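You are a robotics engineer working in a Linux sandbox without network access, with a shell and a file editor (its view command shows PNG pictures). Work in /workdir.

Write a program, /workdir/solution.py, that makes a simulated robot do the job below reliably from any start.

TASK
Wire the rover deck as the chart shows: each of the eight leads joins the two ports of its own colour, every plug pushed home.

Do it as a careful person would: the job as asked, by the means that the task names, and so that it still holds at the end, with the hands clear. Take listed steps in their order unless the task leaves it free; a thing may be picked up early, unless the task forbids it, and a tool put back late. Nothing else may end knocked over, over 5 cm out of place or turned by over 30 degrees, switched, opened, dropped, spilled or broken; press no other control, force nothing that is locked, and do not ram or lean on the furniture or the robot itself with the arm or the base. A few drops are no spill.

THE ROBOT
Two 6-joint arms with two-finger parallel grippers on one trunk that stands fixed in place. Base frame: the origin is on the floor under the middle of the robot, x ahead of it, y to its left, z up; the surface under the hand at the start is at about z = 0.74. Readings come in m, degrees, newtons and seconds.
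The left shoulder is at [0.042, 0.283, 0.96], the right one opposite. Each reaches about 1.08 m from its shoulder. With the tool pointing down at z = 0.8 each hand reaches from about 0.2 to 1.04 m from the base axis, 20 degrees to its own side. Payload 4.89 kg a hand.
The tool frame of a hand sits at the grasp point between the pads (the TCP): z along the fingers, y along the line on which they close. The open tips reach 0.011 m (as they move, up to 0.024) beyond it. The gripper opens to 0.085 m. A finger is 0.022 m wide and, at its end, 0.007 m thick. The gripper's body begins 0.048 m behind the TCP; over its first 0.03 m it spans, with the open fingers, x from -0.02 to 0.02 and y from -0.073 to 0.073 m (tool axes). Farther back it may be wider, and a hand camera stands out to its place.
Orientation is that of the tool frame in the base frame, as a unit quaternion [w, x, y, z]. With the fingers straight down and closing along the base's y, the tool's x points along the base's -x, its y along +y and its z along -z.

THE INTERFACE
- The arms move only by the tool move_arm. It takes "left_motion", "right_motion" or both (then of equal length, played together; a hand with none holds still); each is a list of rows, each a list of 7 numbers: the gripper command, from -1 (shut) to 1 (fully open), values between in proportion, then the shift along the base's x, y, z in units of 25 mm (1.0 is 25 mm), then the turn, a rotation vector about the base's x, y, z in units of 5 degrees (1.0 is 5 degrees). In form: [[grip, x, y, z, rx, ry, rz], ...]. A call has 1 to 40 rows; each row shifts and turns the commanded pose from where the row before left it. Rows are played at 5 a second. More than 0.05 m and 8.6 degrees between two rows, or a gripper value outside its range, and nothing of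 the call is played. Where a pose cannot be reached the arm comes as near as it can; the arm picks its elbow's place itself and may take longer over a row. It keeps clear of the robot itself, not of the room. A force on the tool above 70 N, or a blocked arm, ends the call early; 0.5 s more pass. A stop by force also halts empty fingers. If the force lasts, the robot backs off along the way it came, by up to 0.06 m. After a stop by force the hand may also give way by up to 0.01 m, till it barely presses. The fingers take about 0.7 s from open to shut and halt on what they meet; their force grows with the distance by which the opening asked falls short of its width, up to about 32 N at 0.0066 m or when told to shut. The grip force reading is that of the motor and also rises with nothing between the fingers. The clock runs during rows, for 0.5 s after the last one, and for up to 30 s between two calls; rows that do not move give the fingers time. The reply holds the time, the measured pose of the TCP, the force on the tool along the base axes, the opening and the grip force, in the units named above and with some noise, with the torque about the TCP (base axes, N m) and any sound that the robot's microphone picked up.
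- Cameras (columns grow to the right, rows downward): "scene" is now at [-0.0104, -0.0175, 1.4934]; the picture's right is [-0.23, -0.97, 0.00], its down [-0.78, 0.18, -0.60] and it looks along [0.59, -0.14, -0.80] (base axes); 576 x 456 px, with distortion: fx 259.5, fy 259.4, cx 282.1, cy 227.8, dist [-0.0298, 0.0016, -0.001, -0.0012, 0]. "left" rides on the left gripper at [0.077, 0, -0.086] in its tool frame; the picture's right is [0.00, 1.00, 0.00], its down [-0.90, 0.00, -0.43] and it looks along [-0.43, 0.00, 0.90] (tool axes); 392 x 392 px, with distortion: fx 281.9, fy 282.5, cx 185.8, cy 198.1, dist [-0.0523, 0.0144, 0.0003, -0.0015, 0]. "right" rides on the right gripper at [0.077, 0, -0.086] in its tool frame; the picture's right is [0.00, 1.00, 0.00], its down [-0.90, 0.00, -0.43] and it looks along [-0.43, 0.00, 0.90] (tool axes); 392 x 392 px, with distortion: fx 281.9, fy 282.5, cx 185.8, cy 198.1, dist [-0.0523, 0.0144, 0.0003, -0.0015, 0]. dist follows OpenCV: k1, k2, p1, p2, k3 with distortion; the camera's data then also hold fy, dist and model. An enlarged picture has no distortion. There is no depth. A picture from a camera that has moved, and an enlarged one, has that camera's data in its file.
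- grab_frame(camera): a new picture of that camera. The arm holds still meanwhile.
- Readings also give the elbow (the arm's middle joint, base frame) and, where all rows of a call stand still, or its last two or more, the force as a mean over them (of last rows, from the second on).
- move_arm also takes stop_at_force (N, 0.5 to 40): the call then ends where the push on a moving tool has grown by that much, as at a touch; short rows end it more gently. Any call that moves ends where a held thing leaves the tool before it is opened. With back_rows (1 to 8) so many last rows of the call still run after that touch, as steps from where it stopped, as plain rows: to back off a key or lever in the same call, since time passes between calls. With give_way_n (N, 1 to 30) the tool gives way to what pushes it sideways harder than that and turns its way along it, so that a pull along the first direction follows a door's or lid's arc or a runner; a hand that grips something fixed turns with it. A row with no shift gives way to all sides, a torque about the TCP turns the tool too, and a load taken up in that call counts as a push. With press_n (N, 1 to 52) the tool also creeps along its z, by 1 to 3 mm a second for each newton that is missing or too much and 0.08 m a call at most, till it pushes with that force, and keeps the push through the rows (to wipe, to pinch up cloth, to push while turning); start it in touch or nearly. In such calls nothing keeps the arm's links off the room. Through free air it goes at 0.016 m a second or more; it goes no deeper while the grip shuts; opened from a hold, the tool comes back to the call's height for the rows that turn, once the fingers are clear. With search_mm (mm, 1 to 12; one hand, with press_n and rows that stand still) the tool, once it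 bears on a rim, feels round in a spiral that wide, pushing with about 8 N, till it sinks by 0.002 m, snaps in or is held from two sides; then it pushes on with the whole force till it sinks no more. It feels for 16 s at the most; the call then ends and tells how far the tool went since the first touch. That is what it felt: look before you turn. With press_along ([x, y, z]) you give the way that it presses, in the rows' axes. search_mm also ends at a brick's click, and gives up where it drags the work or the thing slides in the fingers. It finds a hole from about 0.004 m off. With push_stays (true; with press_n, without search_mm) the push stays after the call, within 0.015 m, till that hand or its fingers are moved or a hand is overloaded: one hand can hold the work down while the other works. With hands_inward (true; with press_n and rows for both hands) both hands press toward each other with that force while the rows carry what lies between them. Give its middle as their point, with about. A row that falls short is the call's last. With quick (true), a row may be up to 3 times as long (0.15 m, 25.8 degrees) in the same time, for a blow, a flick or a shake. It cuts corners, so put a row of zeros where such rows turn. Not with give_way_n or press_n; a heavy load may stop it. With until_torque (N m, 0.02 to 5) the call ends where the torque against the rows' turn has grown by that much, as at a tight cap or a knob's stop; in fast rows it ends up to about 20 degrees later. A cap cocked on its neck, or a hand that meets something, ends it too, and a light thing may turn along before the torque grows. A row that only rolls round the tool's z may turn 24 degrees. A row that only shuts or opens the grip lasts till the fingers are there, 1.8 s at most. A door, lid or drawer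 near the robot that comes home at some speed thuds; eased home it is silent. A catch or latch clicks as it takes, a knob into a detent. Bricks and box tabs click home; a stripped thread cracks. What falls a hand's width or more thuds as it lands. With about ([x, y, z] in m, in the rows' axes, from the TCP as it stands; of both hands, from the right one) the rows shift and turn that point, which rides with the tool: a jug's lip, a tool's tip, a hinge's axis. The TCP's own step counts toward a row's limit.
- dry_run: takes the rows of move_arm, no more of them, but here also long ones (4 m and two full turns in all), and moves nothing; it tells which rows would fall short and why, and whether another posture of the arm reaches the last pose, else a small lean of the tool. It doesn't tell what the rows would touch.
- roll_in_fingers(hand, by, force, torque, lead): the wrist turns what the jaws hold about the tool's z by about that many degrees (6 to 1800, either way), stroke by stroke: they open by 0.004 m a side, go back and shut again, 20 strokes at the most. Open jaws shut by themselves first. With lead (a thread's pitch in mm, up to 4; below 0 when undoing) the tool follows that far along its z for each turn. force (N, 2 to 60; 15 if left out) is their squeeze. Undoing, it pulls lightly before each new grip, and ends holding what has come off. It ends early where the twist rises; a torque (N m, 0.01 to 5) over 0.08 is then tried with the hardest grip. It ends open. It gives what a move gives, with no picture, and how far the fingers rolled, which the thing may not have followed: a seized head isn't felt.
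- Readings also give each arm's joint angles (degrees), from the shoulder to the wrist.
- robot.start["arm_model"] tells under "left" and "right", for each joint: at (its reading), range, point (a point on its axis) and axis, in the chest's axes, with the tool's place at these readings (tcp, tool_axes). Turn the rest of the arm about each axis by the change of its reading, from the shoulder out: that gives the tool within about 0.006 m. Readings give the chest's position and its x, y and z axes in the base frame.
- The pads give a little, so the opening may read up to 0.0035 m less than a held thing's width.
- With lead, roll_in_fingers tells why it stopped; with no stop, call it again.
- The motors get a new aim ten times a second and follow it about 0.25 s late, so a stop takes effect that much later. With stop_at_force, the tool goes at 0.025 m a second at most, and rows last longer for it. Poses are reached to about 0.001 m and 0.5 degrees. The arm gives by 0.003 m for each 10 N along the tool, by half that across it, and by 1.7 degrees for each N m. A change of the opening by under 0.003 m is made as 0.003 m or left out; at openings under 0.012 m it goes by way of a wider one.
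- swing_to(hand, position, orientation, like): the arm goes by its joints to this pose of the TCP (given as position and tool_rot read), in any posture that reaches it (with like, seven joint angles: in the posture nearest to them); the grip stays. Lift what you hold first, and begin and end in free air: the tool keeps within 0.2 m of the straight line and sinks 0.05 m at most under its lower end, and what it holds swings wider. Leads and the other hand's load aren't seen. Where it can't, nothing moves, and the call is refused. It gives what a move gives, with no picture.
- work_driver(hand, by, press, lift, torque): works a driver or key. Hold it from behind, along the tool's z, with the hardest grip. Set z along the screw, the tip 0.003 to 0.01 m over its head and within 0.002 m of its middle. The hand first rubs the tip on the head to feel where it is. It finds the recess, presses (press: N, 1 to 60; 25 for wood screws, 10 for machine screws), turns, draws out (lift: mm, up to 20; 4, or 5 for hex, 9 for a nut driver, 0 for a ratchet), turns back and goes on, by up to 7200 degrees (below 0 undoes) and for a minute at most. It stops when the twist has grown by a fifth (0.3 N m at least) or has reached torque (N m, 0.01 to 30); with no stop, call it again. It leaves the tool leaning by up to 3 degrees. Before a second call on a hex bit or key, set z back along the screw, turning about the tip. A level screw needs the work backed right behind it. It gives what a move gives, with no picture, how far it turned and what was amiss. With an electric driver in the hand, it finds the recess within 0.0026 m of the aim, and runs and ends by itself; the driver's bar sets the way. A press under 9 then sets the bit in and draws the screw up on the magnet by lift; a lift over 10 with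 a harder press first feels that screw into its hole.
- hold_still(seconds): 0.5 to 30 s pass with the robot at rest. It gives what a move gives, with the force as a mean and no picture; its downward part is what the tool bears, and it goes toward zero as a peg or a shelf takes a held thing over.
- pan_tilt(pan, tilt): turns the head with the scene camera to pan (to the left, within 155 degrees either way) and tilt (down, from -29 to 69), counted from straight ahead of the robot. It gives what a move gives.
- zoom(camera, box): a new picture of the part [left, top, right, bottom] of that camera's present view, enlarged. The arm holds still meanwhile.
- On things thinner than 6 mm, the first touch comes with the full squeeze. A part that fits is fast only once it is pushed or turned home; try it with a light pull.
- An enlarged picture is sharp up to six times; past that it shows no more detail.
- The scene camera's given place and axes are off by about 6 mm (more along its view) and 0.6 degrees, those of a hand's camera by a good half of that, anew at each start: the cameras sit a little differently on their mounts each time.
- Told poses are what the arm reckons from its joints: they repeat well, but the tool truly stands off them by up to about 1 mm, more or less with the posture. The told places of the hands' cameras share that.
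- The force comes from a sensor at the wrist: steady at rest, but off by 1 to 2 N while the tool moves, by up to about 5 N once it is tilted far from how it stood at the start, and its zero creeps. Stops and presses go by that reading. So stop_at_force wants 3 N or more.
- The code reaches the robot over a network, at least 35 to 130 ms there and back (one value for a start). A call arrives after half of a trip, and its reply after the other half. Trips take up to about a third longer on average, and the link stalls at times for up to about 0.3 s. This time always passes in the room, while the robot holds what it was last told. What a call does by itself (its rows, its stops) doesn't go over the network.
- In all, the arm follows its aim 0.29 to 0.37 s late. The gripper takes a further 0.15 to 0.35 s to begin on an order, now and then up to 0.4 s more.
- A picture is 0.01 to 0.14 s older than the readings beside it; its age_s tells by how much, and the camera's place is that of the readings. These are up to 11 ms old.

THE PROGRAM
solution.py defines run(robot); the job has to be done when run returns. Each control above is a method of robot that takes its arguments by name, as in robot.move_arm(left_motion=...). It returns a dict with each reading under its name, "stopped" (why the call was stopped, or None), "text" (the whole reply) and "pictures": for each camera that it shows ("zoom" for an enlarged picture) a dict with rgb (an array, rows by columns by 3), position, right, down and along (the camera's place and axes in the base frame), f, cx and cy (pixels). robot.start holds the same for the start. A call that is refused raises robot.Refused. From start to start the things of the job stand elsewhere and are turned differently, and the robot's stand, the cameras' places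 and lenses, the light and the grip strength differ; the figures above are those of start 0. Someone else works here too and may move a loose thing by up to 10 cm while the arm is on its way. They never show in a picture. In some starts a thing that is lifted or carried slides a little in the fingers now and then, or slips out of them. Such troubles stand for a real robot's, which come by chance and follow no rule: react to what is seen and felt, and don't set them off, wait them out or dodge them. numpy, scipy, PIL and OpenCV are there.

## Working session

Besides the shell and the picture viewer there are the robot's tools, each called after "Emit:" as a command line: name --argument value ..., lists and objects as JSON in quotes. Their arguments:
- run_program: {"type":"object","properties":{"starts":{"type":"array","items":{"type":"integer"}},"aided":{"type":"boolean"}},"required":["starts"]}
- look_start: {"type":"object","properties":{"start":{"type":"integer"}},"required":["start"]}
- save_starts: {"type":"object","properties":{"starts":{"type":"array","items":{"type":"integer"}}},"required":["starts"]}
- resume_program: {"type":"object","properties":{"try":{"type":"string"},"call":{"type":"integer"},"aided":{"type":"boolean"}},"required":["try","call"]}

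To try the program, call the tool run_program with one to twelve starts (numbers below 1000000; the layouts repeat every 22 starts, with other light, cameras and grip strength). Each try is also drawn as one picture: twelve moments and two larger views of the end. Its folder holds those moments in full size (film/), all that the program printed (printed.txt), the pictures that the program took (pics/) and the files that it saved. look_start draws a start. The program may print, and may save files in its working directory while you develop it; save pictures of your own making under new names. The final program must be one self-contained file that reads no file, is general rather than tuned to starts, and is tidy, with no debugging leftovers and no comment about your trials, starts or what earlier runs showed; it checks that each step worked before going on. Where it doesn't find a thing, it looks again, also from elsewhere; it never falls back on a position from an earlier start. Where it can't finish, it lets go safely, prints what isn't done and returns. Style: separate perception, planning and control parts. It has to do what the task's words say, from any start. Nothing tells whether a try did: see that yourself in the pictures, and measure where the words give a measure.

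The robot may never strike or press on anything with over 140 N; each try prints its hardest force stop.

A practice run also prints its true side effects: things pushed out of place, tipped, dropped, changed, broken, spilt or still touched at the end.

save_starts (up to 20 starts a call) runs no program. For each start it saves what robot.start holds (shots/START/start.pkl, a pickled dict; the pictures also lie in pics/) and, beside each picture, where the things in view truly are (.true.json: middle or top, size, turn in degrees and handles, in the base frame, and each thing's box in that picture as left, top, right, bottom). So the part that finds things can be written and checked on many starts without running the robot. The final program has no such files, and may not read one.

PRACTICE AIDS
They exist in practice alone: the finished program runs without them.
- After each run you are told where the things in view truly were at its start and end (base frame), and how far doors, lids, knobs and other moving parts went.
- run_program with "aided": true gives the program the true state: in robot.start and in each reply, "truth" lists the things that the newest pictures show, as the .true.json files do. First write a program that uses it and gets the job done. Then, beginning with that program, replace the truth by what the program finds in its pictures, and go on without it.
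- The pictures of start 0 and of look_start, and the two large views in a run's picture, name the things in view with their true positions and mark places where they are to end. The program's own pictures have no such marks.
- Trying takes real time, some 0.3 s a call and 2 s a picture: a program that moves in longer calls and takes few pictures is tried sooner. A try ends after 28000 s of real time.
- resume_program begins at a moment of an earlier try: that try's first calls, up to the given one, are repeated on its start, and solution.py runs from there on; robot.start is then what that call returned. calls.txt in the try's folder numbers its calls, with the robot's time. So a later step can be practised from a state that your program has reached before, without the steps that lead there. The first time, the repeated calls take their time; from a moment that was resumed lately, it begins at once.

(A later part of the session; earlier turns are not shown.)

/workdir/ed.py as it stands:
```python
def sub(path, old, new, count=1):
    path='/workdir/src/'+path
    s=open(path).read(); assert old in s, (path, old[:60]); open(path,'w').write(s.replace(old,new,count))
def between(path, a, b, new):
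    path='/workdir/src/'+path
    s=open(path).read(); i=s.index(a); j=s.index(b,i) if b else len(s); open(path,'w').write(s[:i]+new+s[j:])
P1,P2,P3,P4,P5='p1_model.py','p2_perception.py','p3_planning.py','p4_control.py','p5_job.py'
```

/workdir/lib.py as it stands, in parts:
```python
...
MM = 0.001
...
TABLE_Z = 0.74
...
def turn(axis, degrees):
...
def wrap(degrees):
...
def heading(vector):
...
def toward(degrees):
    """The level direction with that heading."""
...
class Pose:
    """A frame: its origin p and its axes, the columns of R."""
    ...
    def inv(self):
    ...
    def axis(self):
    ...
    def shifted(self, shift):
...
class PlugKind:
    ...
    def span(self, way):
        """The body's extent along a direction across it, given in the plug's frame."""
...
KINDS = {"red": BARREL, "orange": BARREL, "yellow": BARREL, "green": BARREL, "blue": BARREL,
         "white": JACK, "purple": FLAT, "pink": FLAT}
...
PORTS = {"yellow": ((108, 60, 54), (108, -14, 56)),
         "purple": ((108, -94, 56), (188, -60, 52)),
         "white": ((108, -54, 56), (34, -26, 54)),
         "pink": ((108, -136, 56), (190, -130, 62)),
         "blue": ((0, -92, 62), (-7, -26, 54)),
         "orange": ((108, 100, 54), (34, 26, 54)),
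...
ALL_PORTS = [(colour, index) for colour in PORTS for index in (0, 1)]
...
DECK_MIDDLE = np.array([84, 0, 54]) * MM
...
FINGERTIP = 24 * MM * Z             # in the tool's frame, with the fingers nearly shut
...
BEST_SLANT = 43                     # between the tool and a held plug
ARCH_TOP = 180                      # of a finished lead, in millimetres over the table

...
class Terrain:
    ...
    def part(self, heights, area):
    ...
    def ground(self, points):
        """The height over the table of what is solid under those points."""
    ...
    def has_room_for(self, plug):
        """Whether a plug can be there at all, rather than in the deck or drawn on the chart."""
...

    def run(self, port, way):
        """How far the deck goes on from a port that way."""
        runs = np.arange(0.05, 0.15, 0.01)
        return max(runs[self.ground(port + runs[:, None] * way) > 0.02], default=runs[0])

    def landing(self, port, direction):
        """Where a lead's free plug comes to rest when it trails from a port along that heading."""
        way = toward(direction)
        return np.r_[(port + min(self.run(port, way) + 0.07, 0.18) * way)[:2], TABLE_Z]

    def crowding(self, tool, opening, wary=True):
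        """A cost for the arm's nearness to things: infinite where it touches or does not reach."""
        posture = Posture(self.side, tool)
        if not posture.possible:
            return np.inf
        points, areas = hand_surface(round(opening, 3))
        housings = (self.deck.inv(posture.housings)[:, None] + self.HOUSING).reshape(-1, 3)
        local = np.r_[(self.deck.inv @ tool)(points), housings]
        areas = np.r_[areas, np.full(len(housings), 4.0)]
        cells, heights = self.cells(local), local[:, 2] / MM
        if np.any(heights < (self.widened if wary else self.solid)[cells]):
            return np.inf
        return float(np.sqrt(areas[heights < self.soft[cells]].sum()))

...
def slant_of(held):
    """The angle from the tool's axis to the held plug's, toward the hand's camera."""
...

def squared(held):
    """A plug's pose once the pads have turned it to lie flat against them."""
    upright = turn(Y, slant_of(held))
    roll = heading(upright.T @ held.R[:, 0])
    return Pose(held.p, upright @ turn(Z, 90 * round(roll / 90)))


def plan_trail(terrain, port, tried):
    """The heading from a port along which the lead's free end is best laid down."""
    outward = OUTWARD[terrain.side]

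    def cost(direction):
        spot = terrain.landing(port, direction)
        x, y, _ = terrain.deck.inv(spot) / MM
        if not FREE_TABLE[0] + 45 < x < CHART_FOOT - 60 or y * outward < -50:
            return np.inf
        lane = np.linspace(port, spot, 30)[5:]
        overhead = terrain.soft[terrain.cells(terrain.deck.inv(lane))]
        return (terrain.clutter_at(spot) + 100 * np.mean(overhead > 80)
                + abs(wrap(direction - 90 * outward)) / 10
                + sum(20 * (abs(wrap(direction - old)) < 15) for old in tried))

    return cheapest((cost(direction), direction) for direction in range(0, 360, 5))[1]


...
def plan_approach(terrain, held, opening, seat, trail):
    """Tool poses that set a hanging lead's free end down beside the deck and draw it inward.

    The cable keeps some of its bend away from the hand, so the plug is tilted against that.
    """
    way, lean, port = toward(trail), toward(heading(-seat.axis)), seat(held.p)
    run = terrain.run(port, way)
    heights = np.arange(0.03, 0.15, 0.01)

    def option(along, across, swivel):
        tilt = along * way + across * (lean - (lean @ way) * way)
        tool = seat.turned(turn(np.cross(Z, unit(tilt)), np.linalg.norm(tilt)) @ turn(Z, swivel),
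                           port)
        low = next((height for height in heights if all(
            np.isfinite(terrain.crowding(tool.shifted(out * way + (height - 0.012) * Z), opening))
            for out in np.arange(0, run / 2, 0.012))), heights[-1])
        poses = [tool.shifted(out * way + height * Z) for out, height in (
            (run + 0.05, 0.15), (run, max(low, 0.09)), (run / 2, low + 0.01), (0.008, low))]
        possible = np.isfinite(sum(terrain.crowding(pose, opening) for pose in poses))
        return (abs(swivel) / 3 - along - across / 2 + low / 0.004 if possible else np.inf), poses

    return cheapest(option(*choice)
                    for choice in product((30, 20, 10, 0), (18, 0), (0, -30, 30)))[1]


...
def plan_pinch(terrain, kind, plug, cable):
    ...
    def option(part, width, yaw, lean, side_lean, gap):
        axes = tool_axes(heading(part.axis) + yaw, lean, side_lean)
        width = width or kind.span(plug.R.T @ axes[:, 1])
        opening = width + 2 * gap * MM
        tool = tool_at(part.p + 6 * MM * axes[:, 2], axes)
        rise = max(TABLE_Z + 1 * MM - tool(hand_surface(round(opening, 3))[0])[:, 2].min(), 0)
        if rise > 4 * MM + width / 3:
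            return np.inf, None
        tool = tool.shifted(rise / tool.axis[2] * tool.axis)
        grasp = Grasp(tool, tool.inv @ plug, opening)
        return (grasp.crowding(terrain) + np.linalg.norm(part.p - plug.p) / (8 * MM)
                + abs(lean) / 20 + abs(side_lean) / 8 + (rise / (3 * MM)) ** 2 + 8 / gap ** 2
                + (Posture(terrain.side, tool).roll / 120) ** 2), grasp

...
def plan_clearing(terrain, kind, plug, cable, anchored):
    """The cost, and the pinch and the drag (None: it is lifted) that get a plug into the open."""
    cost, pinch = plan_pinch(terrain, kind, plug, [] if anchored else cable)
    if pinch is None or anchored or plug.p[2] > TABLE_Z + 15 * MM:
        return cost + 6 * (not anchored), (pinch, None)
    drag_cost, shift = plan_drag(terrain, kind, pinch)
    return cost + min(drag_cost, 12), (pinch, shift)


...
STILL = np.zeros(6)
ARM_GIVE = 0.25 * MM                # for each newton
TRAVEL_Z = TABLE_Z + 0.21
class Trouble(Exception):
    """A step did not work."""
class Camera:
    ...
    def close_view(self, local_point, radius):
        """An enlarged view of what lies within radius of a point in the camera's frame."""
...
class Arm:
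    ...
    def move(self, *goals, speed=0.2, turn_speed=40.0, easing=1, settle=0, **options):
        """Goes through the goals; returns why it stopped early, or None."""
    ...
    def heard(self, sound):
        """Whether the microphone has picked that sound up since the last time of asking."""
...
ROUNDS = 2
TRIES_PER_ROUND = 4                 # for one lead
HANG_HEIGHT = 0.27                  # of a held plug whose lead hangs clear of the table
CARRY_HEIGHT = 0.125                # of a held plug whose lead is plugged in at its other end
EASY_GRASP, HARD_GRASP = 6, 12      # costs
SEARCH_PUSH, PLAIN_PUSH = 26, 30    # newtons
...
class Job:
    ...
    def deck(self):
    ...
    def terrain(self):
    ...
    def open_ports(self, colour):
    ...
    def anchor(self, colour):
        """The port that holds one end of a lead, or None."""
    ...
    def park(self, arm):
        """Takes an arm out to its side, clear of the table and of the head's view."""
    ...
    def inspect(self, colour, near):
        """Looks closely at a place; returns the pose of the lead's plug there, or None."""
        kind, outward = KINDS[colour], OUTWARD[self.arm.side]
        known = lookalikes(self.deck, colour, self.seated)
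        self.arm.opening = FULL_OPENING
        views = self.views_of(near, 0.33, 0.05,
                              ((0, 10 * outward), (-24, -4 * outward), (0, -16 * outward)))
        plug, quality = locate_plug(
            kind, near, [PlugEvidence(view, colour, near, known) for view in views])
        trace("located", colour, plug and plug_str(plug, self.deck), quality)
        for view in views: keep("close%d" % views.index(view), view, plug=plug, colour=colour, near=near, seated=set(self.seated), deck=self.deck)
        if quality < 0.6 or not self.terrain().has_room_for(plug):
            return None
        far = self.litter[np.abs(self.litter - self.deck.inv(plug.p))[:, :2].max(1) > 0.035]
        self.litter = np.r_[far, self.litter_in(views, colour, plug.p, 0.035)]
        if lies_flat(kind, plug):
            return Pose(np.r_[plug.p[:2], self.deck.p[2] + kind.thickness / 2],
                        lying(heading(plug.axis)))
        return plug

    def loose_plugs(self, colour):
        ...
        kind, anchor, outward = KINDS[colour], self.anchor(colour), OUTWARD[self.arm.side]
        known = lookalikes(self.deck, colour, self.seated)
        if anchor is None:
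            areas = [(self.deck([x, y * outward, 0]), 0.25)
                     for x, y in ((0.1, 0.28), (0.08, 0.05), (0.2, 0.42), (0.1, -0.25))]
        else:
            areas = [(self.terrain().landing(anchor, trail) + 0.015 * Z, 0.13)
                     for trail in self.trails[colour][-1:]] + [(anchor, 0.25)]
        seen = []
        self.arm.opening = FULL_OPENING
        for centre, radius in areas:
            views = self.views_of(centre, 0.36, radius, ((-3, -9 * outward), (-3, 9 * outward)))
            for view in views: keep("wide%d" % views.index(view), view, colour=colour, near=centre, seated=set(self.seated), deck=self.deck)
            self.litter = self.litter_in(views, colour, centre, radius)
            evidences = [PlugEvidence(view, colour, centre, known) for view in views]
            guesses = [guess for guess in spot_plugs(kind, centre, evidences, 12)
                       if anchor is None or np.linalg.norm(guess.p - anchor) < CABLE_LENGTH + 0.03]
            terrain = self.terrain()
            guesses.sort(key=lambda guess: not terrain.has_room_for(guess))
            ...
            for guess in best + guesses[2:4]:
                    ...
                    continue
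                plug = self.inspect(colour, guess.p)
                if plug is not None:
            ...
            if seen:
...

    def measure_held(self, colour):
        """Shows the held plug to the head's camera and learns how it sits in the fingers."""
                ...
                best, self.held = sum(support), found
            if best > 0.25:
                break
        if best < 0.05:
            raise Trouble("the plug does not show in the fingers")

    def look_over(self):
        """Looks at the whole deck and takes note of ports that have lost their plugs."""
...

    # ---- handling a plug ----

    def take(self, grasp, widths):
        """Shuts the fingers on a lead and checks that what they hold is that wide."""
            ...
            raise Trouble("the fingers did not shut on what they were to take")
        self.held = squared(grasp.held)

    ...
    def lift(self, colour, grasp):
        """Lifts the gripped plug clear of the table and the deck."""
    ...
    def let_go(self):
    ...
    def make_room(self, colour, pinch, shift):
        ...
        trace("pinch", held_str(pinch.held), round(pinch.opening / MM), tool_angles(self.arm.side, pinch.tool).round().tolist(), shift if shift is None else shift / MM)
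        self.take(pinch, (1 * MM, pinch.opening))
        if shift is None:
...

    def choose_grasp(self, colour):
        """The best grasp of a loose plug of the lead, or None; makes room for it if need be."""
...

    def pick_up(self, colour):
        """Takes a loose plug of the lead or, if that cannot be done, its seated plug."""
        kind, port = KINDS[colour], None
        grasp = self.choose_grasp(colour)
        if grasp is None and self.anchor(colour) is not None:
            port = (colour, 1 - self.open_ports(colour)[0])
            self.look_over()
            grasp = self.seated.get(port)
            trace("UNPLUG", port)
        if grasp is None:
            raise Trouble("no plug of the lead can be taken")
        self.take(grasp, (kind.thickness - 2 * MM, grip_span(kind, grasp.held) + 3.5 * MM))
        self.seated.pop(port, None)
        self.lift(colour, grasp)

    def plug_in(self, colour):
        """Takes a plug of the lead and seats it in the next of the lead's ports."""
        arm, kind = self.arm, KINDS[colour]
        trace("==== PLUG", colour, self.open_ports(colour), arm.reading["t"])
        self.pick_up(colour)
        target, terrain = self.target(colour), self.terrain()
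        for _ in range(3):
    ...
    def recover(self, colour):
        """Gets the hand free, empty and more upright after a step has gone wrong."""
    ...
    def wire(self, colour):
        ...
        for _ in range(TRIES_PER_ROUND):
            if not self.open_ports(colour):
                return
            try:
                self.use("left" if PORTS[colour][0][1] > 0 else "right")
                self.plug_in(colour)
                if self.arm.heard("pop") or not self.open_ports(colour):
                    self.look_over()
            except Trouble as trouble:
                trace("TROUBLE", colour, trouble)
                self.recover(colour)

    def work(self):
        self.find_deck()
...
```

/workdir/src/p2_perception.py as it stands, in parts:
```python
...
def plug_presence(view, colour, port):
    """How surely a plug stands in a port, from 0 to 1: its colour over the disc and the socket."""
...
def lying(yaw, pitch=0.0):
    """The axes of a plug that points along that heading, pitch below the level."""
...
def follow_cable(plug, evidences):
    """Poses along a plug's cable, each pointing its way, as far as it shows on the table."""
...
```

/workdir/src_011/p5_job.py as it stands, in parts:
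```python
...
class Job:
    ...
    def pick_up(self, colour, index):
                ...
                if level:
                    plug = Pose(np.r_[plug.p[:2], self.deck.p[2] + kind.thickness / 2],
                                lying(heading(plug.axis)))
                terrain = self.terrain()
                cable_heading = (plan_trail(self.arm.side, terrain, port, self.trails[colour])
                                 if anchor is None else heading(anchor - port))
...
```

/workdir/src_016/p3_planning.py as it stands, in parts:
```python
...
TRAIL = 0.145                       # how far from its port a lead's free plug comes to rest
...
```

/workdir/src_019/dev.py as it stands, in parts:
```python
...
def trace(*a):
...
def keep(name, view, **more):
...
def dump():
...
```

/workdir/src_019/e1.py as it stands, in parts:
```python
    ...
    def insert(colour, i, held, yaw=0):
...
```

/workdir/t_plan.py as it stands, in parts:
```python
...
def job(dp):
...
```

View /workdir/tmp/m.png

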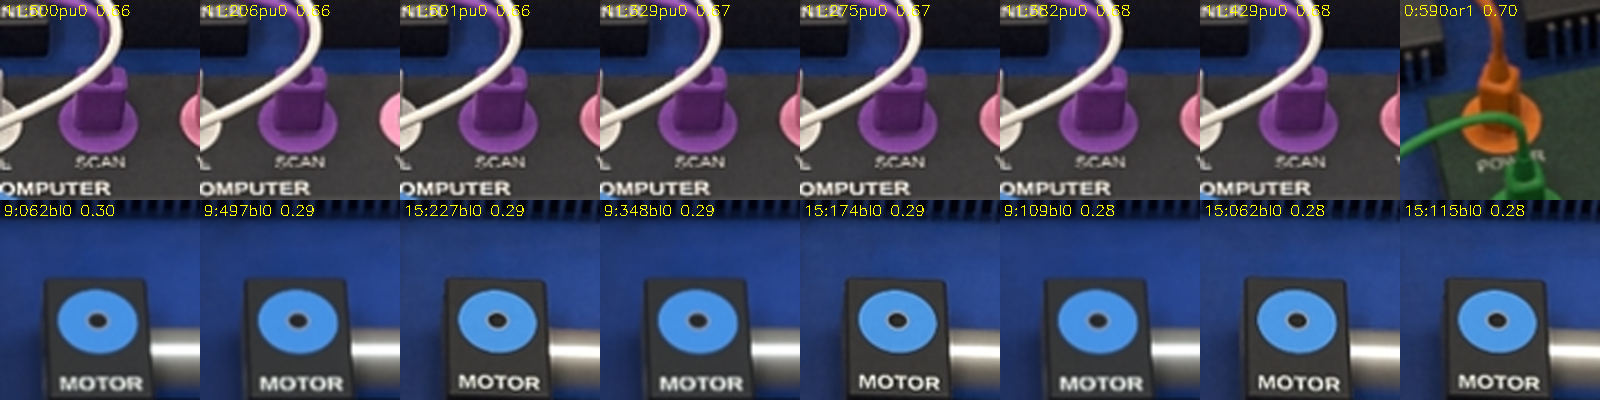

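```bash
cd /workdir && cat > /tmp/e5.py <<'EOF'
import sys; sys.path.insert(0,'/workdir')
from ed import *
between(P3,'    def run(self, port, way)','    def crowding','''    def landing(self, port, direction):
        """Where a lead's free plug comes to rest when it trails from a port along that heading."""
        return np.r_[(port + TRAIL * toward(direction))[:2], TABLE_Z]

''')
sub(P3,'''ARCH_TOP = ''','''TRAIL = 0.175                       # how far from its port a lead's free plug comes to rest
ARCH_TOP = ''')
sub(P3,'''    run = terrain.run(port, way)
''','''    runs = np.arange(0.09, 0.135, 0.01)
    run = max(runs[terrain.ground(port + runs[:, None] * way) > 0.02], default=runs[0]) + 0.03
''')
between(P3,'def squared(held)','def plan_trail','''def squared(kind, held, width):
    """A plug's pose once the pads, now that far apart, have turned it to lie flat against them."""
    upright = turn(Y, slant_of(held))
    roll = heading(upright.T @ held.R[:, 0])
    face = min(range(0, 360, 90), key=lambda face: abs(wrap(face - roll)) / 30
               + abs(kind.span(turn(Z, face)[1]) - width) / MM)
    return Pose(held.p, upright @ turn(Z, face))


''')
sub(P5,'squared(grasp.held)','squared(kind, grasp.held, arm.width)')
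sub(P5,'def take(self, grasp, widths):','def take(self, kind, grasp, widths):')
sub(P5,'self.take(pinch, (1','self.take(KINDS[colour], pinch, (1')
sub(P3,'''    return cost + min(drag_cost, 12), (pinch, shift)''','''    by_cable = np.linalg.norm(pinch.held.p - FINGERTIP) > 0.03
    return cost + min(drag_cost, 10), (pinch, shift if drag_cost < 8 or by_cable else None)''')
sub(P3,'''        if rise > 4 * MM + width / 3:
            return np.inf, None
        tool = tool.shifted(rise / tool.axis[2] * tool.axis)
''','''        tool = tool.shifted(rise / tool.axis[2] * tool.axis)
        upper_tip = tool(FINGERTIP)[2] + abs(axes[2, 1]) * width / 2
        if upper_tip > part.p[2] + min(width, kind.thickness) / 2 - 2.5 * MM:
            return np.inf, None
''')
sub(P4,'ARM_GIVE = 0.25','ARM_GIVE = 0.35')
sub(P5,'if best > 0.25:','if best > 18:')
sub(P5,'if best < 0.05:','if best < 4:')
# doubtful plugs
sub(P5,'''        """Looks closely at a place; returns the pose of the lead's plug there, or None."""''','''        """Looks closely at a place; returns the pose of the lead's plug there and its quality."""''')
between(P5,'''        if quality < 0.6 or not self.terrain()''','''        far = self.litter''','''        if quality < DOUBTFUL or not self.terrain().has_room_for(plug):
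            return None, 0.0
''')
sub(P5,'''            return Pose(np.r_[plug.p[:2], self.deck.p[2] + kind.thickness / 2],
                        lying(heading(plug.axis)))
        return plug
''','''            plug = Pose(np.r_[plug.p[:2], self.deck.p[2] + kind.thickness / 2],
                        lying(heading(plug.axis)))
        return plug, quality
''')
between(P5,'''                plug = self.inspect(colour, guess.p)''','''    def measure_held''','''                plug, quality = self.inspect(colour, guess.p)
                if quality > SURE:
                    seen.append(plug)
                    yield plug, follow_cable(plug, evidences)
                    if len(seen) == len(self.open_ports(colour)):
                        return
                elif plug is not None:
                    doubtful.append((quality, plug, follow_cable(plug, evidences)))
            if seen:
                return
        if doubtful:
            yield max(doubtful, key=lambda entry: entry[0])[1:]

''')
sub(P5,'        seen = []\n','        seen, doubtful = [], []\n')
sub(P5,'EASY_GRASP, HARD','DOUBTFUL, SURE = 0.42, 0.6           # qualities of a plug\'s fit\nEASY_GRASP, HARD')
between(P5,'    def look_over','    # ---- handling','''    def look_over(self, least=0.25):
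        """Looks at the whole deck and takes note of ports that have lost their plugs."""
        self.park(self.arm)
        view = self.scene.close_view(self.scene.whole.told.inv(self.deck(DECK_MIDDLE)), 0.19)
        keep("end", view, deck=self.deck, seated={k: ((g.tool @ g.held).p, (g.tool @ g.held).R) for k, g in self.seated.items()})
        trace("cover", " ".join("%d%s" % (100 * plug_presence(view, p[0], self.port(*p)), "+" * (p in self.seated)) for p in ALL_PORTS))
        for colour, index in list(self.seated):
            if plug_presence(view, colour, self.port(colour, index)) < least:
                trace("EMPTY", colour, index)
                del self.seated[colour, index]

''')
between(P5,'    def pick_up','    def plug_in','''    def pick_up(self, colour):
        """Takes a loose plug of the lead or, if that cannot be done, pulls its seated plug."""
        arm, kind, port = self.arm, KINDS[colour], None
        grasp = self.choose_grasp(colour)
        if grasp is None and self.anchor(colour) is not None:
            port = (colour, 1 - self.open_ports(colour)[0])
            self.look_over()
            grasp = self.seated.get(port)
            trace("UNPLUG", port)
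        if grasp is None:
            raise Trouble("no plug of the lead can be taken")
        self.take(kind, grasp, (kind.thickness - 2 * MM, kind.width + 4 * MM))
        if port is not None:
            arm.move(grasp.tool.shifted(0.03 * Z), speed=0.025)
            if not arm.heard("pop"):
                self.let_go()
                raise Trouble("the seated plug does not come out")
            del self.seated[port]
        self.lift(colour, grasp)

''')
between(P5,'''                if self.arm.heard("pop") or''','''    def work''','''                if not self.open_ports(colour):
                    self.look_over()
            except Trouble as trouble:
                trace("TROUBLE", colour, trouble)
                self.recover(colour)
            if self.arm.heard("pop"):
                self.look_over(0.5)

''')
sub(P5,'TRIES_PER_ROUND = 4','TRIES_PER_ROUND = 7')
sub(P5,'''        dump()''','''        final_truth(job); dump()''')
s=open('/workdir/src/dev.py').read()
s+='''
def final_truth(job):
    if 'truth' not in job.robot.start: return
    r = job.robot.grab_frame(camera='scene'); t = r.get('truth'); t = t['things'] if isinstance(t, dict) else t
    out = []
    for colour, index in ALL_PORTS:
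        want = job.port(colour, index); want[2] = TABLE_Z + (PORTS[colour][index][2] + 14) * MM
        ds = [np.array(e['centre']) - want for e in t if e['name'] == colour + ' plug']
        d = min(ds, key=np.linalg.norm) if ds else np.ones(3)
        out.append('%.0f/%.0f' % (np.hypot(*d[:2]) / MM, d[2] / MM))
    trace('FINAL', *out)
'''
open('/workdir/src/dev.py','w').write(s)
EOF
python3 /tmp/e5.py && ./mk.sh && OMP_NUM_THREADS=1 python3 t_plan.py 3 | cut -c1-140; cat t_pinch.py | head -30;  OMP_NUM_THREADS=1 timeout 300 python3 t_pinch.py | cut -c1-160 | tail -30
```

```text
deck (0.371, 0.078)
yellow0 90: 2@-90 2@-90 13@105 tilt 30 low 37 0s || yellow1 90: 1@-180 1@-180 inf@None grasp 1.1 1s
purple0 270: 4@-180 4@-180 inf@None 13@-90 tilt 35 low 32 0s || purple1 -157: 17@-180 18@-180 inf@None 5@-90 grasp 3.6 1s
white0 240: 8@-180 8@165 inf@None tilt 34 low 33 0s || white1 -21: 0@-165 1@-150 4@150 grasp 9.3 1s
pink0 270: 4@-180 4@-180 inf@None 13@-90 tilt 30 low 28 0s || pink1 -176: 22@-180 22@-180 inf@None 2@-90 grasp 7.8 0s
blue0 270: 4@150 5@135 5@120 tilt 34 low 28 0s || blue1 -84: 1@-180 2@120 9@135 grasp 1.8 1s
orange0 90: 4@-180 4@-180 13@120 tilt 30 low 33 0s || orange1 45: 1@150 1@150 inf@None grasp 1.5 1s
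red0 90: 6@165 5@-180 13@120 tilt 30 low 21 0s || red1 176: 3@75 3@75 3@75 grasp 0.9 1s
green0 90: 3@-150 6@-150 9@-120 tilt 30 low 36 0s || green1 84: 1@-180 6@-180 10@-165 grasp 2.7 1s
deck (0.378, -0.132)
yellow0 90: 3@-90 3@-90 12@90 tilt 30 low 37 0s || yellow1 90: 1@-180 1@-180 inf@None grasp 1.1 1s
purple0 270: 4@-180 4@-180 inf@None 14@-90 tilt 30 low 33 0s || purple1 -157: 17@-180 18@-180 inf@None 5@-90 grasp 3.5 0s
white0 240: 8@-180 7@165 inf@None tilt 0 low 30 0s || white1 -21: 0@-180 1@150 4@150 grasp 9.7 0s
pink0 270: 4@-180 4@-180 inf@None 14@-90 tilt 30 low 33 0s || pink1 -176: 22@-180 22@-180 inf@None 3@-90 grasp 7.8 0s
blue0 270: 3@150 5@135 4@120 tilt 30 low 36 0s || blue1 -84: 1@-180 2@120 3@120 grasp 1.7 1s
orange0 90: 4@-180 4@-180 13@90 tilt 35 low 42 0s || orange1 45: 1@150 1@150 13@150 grasp 0.8 1s
red0 90: 6@165 6@-180 13@90 tilt 30 low 25 0s || red1 176: 2@75 2@75 2@90 grasp 0.9 1s
green0 90: 4@-150 7@-150 10@-135 tilt 34 low 28 0s || green1 84: 1@-180 6@-180 10@-165 grasp 2.7 1s
deck (0.582, -0.068)
yellow0 90: 2@-90 3@-105 13@90 tilt 30 low 37 0s || yellow1 90: 1@-165 1@-180 inf@None grasp 1.0 1s
purple0 270: 4@-180 4@-180 inf@None 13@-90 tilt 35 low 32 0s || purple1 -157: 17@-180 18@-180 inf@None 5@-90 grasp 3.5 0s
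white0 240: 8@-180 7@165 inf@None tilt 34 low 59 0s || white1 -21: 0@165 0@150 11@150 grasp 9.5 1s
pink0 270: 4@-180 4@-180 inf@None 13@-90 tilt 35 low 22 0s || pink1 -176: 22@-180 22@-180 inf@None 3@-90 grasp 7.8 0s
blue0 270: 3@150 4@135 4@120 tilt 34 low 28 0s || blue1 -84: 1@165 2@120 3@120 grasp 1.4 1s
orange0 90: 4@-180 4@-180 12@105 tilt 35 low 42 0s || orange1 45: 1@150 1@150 17@165 grasp 0.8 1s
red0 90: 6@165 5@-180 12@105 tilt 35 low 30 0s || red1 176: 2@75 2@75 3@90 grasp 0.9 1s
green0 90: 3@-150 6@-150 8@-120 tilt 34 low 28 0s || green1 84: 1@-180 6@-180 10@-150 grasp 2.7 1s
import os,sys,pickle,time
os.chdir('/workdir/tmp'); sys.path.insert(0,'/workdir')
from lib import *
import multiprocessing as mp
L=pickle.load(open('layouts.pkl','rb'))
def job(k):
    d,pl=L[k]; deck=Pose(np.r_[d[:2],.74],np.eye(3)); out=[]
    for c,side in (('blue','right'),('green','left')):
        order=list(PORTS); seated={(o,i) for o in order[:order.index(c)] for i in (0,1)}
        T=Terrain(side,deck,seated,NO_LITTER,2); port=deck(port_place(c,0)); tg=Target(port,plan_trail(T,port,()),True)
        ps=[p for cc,p,y in pl if cc==c]; plugs=[Pose(np.r_[a[:2],.746],lying(heading(a-b))) for a,b in (ps,ps[::-1])]
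        cs=[plan_grasp(T,BARREL,p,tg)[0] for p in plugs]
        if min(cs)<=12: continue
        t0=time.time(); pc,pin=cheapest(plan_clearing(T,BARREL,p,[Pose(np.r_[p(-b*MM*Z)[:2],.743],p.R) for b in range(36,140,12)],False) for p in plugs)
        s='%d %s %s pinch %.1f'%(k,c,np.round(cs),pc)
        if pin:
            pin,sh=pin; p=pin.tool@pin.held
            s+=' %s %s o%d %s sh %s -> %s %.0fs'%((deck.inv(p.p)[:2]/MM).round(),held_str(pin.held),pin.opening/MM,tool_angles(side,pin.tool).round(),sh if sh is None else (sh[:2]/MM).round(),sh is None or round(plan_grasp(T,BARREL,p.shifted(sh),tg)[0],1),time.time()-t0)
        out.append(s)
    return out
import re
with mp.Pool(2) as P: print(re.sub(' +',' ','\n'.join(sum(P.map(job,L),[]))))
0 blue [inf inf] pinch 5.4 [ 214. -202.] c(18.0,19.0) a-90 r180 o18 [-2. 0. 0.] sh [-18. -68.] -> 1.4 1s
2 blue [14. inf] pinch -1.3 [ -46. -214.] c(0.0,19.0) a90 r-0 o22 [-1. 0. 0.] sh [-13. -48.] -> 1.4 1s
3 blue [inf inf] pinch -1.1 [ -40. -205.] c(0.0,19.0) a90 r-0 o22 [-1. 0. 0.] sh [ -0. -50.] -> 1.4 1s
4 blue [inf inf] pinch 10.3 [ 32. -189.] c(25.0,23.4) a90 r20 o11 [-14. 0. 20.] sh [-25. -43.] -> 1.6 1s
4 green [inf inf] pinch 13.2 [-86. 183.] c(9.0,19.0) a90 r-0 o22 [3. 0. 0.] sh None -> True 1s
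5 green [16. 12.] pinch -0.7 [-79. 197.] c(0.0,19.0) a90 r-0 o22 [7. 0. 0.] sh [ 0. 70.] -> 1.7 2s
6 green [inf inf] pinch 1.6 [-63. 188.] c(-18.0,19.0) a90 r-0 o22 [2. 0. 0.] sh [ 0. 70.] -> 1.8 1s
7 green [inf inf] pinch 0.3 [-76. 189.] c(-9.0,19.0) a90 r-0 o22 [3. 0. 0.] sh [-18. 68.] -> 1.7 1s
8 blue [inf inf] pinch 4.3 [ -49. -192.] c(-25.0,19.0) a90 r-0 o11 [-1. 0. 0.] sh [ -0. -70.] -> 1.6 1s
8 green [17. inf] pinch -1.2 [-47. 222.] c(0.0,19.0) a90 r-0 o22 [-2. 0. 0.] sh [13. 48.] -> 1.8 1s
9 green [18. inf] pinch 0.9 [-93. 177.] c(9.0,19.0) a90 r-0 o22 [4. 0. 0.] sh [ 0. 100.] -> 1.7 1s
10 blue [inf inf] pinch 0.8 [ -77. -182.] c(-9.0,19.0) a90 r-0 o22 [-3. 0. 0.] sh [ -0. -100.] -> 1.5 1s
11 blue [inf 14.] pinch 1.6 [ -68. -189.] c(-18.0,19.0) a90 r-0 o22 [-6. 0. 0.] sh [ -0. -70.] -> 1.6 1s
12 green [inf inf] pinch 8.4 [-12. 194.] c(-25.0,23.2) a90 r-20 o11 [ -0. 0. -20.] sh [-13. 48.] -> 1.7 1s
13 blue [inf inf] pinch 4.8 [ 262. -260.] c(-25.0,21.7) a-90 r170 o18 [-18. 0. 10.] sh [-48. -13.] -> 1.5 1s
14 green [inf inf] pinch 1.5 [-61. 191.] c(-18.0,19.0) a90 r-0 o22 [-0. 0. 0.] sh [ 0. 70.] -> 1.7 1s
16 blue [inf inf] pinch 5.0 [ 48. -195.] c(25.0,21.4) a90 r10 o14 [-13. 0. 10.] sh [-35. -35.] -> 1.5 1s
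17 blue [14. inf] pinch 2.6 [ -85. -197.] c(-0.0,22.7) a70 r-0 o22 [-0. 20. -0.] sh [ -0. -70.] -> 1.5 1s
17 green [18. 16.] pinch -1.0 [-55. 205.] c(0.0,19.0) a90 r-0 o22 [2. 0. 0.] sh [-35. 61.] -> 1.8 2s
19 green [inf 15.] pinch 2.4 [203. 221.] c(0.0,19.0) a-90 r180 o18 [6. 0. 0.] sh [13. 48.] -> 5.7 1s
```

```bash
cd /workdir && ls && wc -l src/* solution.py && cat mk.sh && cat src/dev.py
```

```text
base.py
col.py
e.py
ed.py
gaps.py
land.py
lg.sh
lib.py
log.txt
mk.sh
mont.py
pics
runs
shots
show.py
show2.py
slants.py
sm.sh
solution.py
src
src_011
src_012
src_016
src_019
src_old
start0
t_col.py
t_dbg.py
t_deck.py
t_end.py
t_exp.py
t_held.py
t_lay.py
t_loc.py
t_pinch.py
t_plan.py
t_top.py
t_w.py
t_wh.py
t_x.py
tmp
tri.py
    43 src/dev.py
    96 src/e1.py
    82 src/e2.py
    13 src/e3.py
    16 src/e4.py
    21 src/e5.py
   165 src/p1_model.py
   454 src/p2_perception.py
   487 src/p3_planning.py
   135 src/p4_control.py
   463 src/p5_job.py
  1747 solution.py
  3722 total
#!/bin/sh
cd /workdir/src && cat p1_model.py p2_perception.py p3_planning.py p4_control.py $( [ -f p5_job.py ] && echo p5_job.py ) dev.py > ../lib.py && cat ../lib.py "$@" > ../solution.py
import pickle, time
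np.set_printoptions(precision=2, suppress=True, linewidth=200)
_LOG = open('log.txt', 'w'); _SAVED = {}; _T0 = time.time(); _N = [0]
def trace(*a):
    print('[%d]' % _N[0], *[round(float(v), 3) if isinstance(v, (float, np.floating)) else v for v in a], file=_LOG, flush=True)
def trace_move(arm, n, options):
    r = arm.reading
    extra = [v for k, v in r.items() if k == 'heard' or 'went' in k]
    trace('   mv', arm.side[0], r['t'], n, (arm.pose.p / MM).round(1), tool_angles(arm.side, arm.pose).round(0), 'F', arm.force, 'w', round(arm.width / MM, 1), ''.join(k[0] for k in options), extra or '', (r['stopped'] or '').replace('stopped in ', '').replace('the force on the tool changed by as much as was asked', 'FORCE').split('; the comm')[0][:110])
def keep(name, view, **more):
    pic = dict(view.picture); pic['rgb'] = np.asarray(pic['rgb'])
    _SAVED['%03d_%s' % (_N[0], name)] = dict(pic, pose=(view.pose.p, view.pose.R), gains=view.rgb.sum((0, 1)) / view.raw.sum((0, 1)), **{k: ((v.p, v.R) if isinstance(v, Pose) else v) for k, v in more.items()})
def dump():
    trace('real time', time.time() - _T0, 'cpu', time.process_time()); pickle.dump(_SAVED, open('saved.pkl', 'wb'))
class Counted:
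    def __init__(s, r): s._r = r; s.start = r.start; s.Refused = r.Refused
    def __getattr__(s, k):
        def f(**kw):
            _N[0] += 1
            return getattr(s._r, k)(**kw)
        return f
def plug_str(pose, deck):
    l = deck.inv @ pose
    return '%s yaw %.0f pitch %.0f roll %.0f' % ((l.p / MM).round(1), heading(l.axis), -np.degrees(np.arcsin(l.axis[2])), np.degrees(np.arctan2(l.R[2, 1], l.R[2, 0])))
def held_str(h):
    r = turn(Y, -slant_of(h)) @ h.R
    return 'c(%.1f,%.1f) a%.0f r%.0f' % (h.p[0] / MM, h.p[2] / MM, slant_of(h), heading(r[:, 0]))

def truth(job, colour):
    if 'truth' not in job.robot.start: return
    r = job.robot.grab_frame(camera='scene'); t = r.get('truth'); t = t['things'] if isinstance(t, dict) else t
    trace('truth', [((job.deck.inv(np.array(e['centre'])) / MM).round().astype(int).tolist(), e.get('tilt')) for e in t if e['name'] == colour + ' plug'])

def final_truth(job):
    if 'truth' not in job.robot.start: return
    r = job.robot.grab_frame(camera='scene'); t = r.get('truth'); t = t['things'] if isinstance(t, dict) else t
    out = []
    for colour, index in ALL_PORTS:
        want = job.port(colour, index); want[2] = TABLE_Z + (PORTS[colour][index][2] + 14) * MM
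        ds = [np.array(e['centre']) - want for e in t if e['name'] == colour + ' plug']
        d = min(ds, key=np.linalg.norm) if ds else np.ones(3)
        out.append('%.0f/%.0f' % (np.hypot(*d[:2]) / MM, d[2] / MM))
    trace('FINAL', *out)
```

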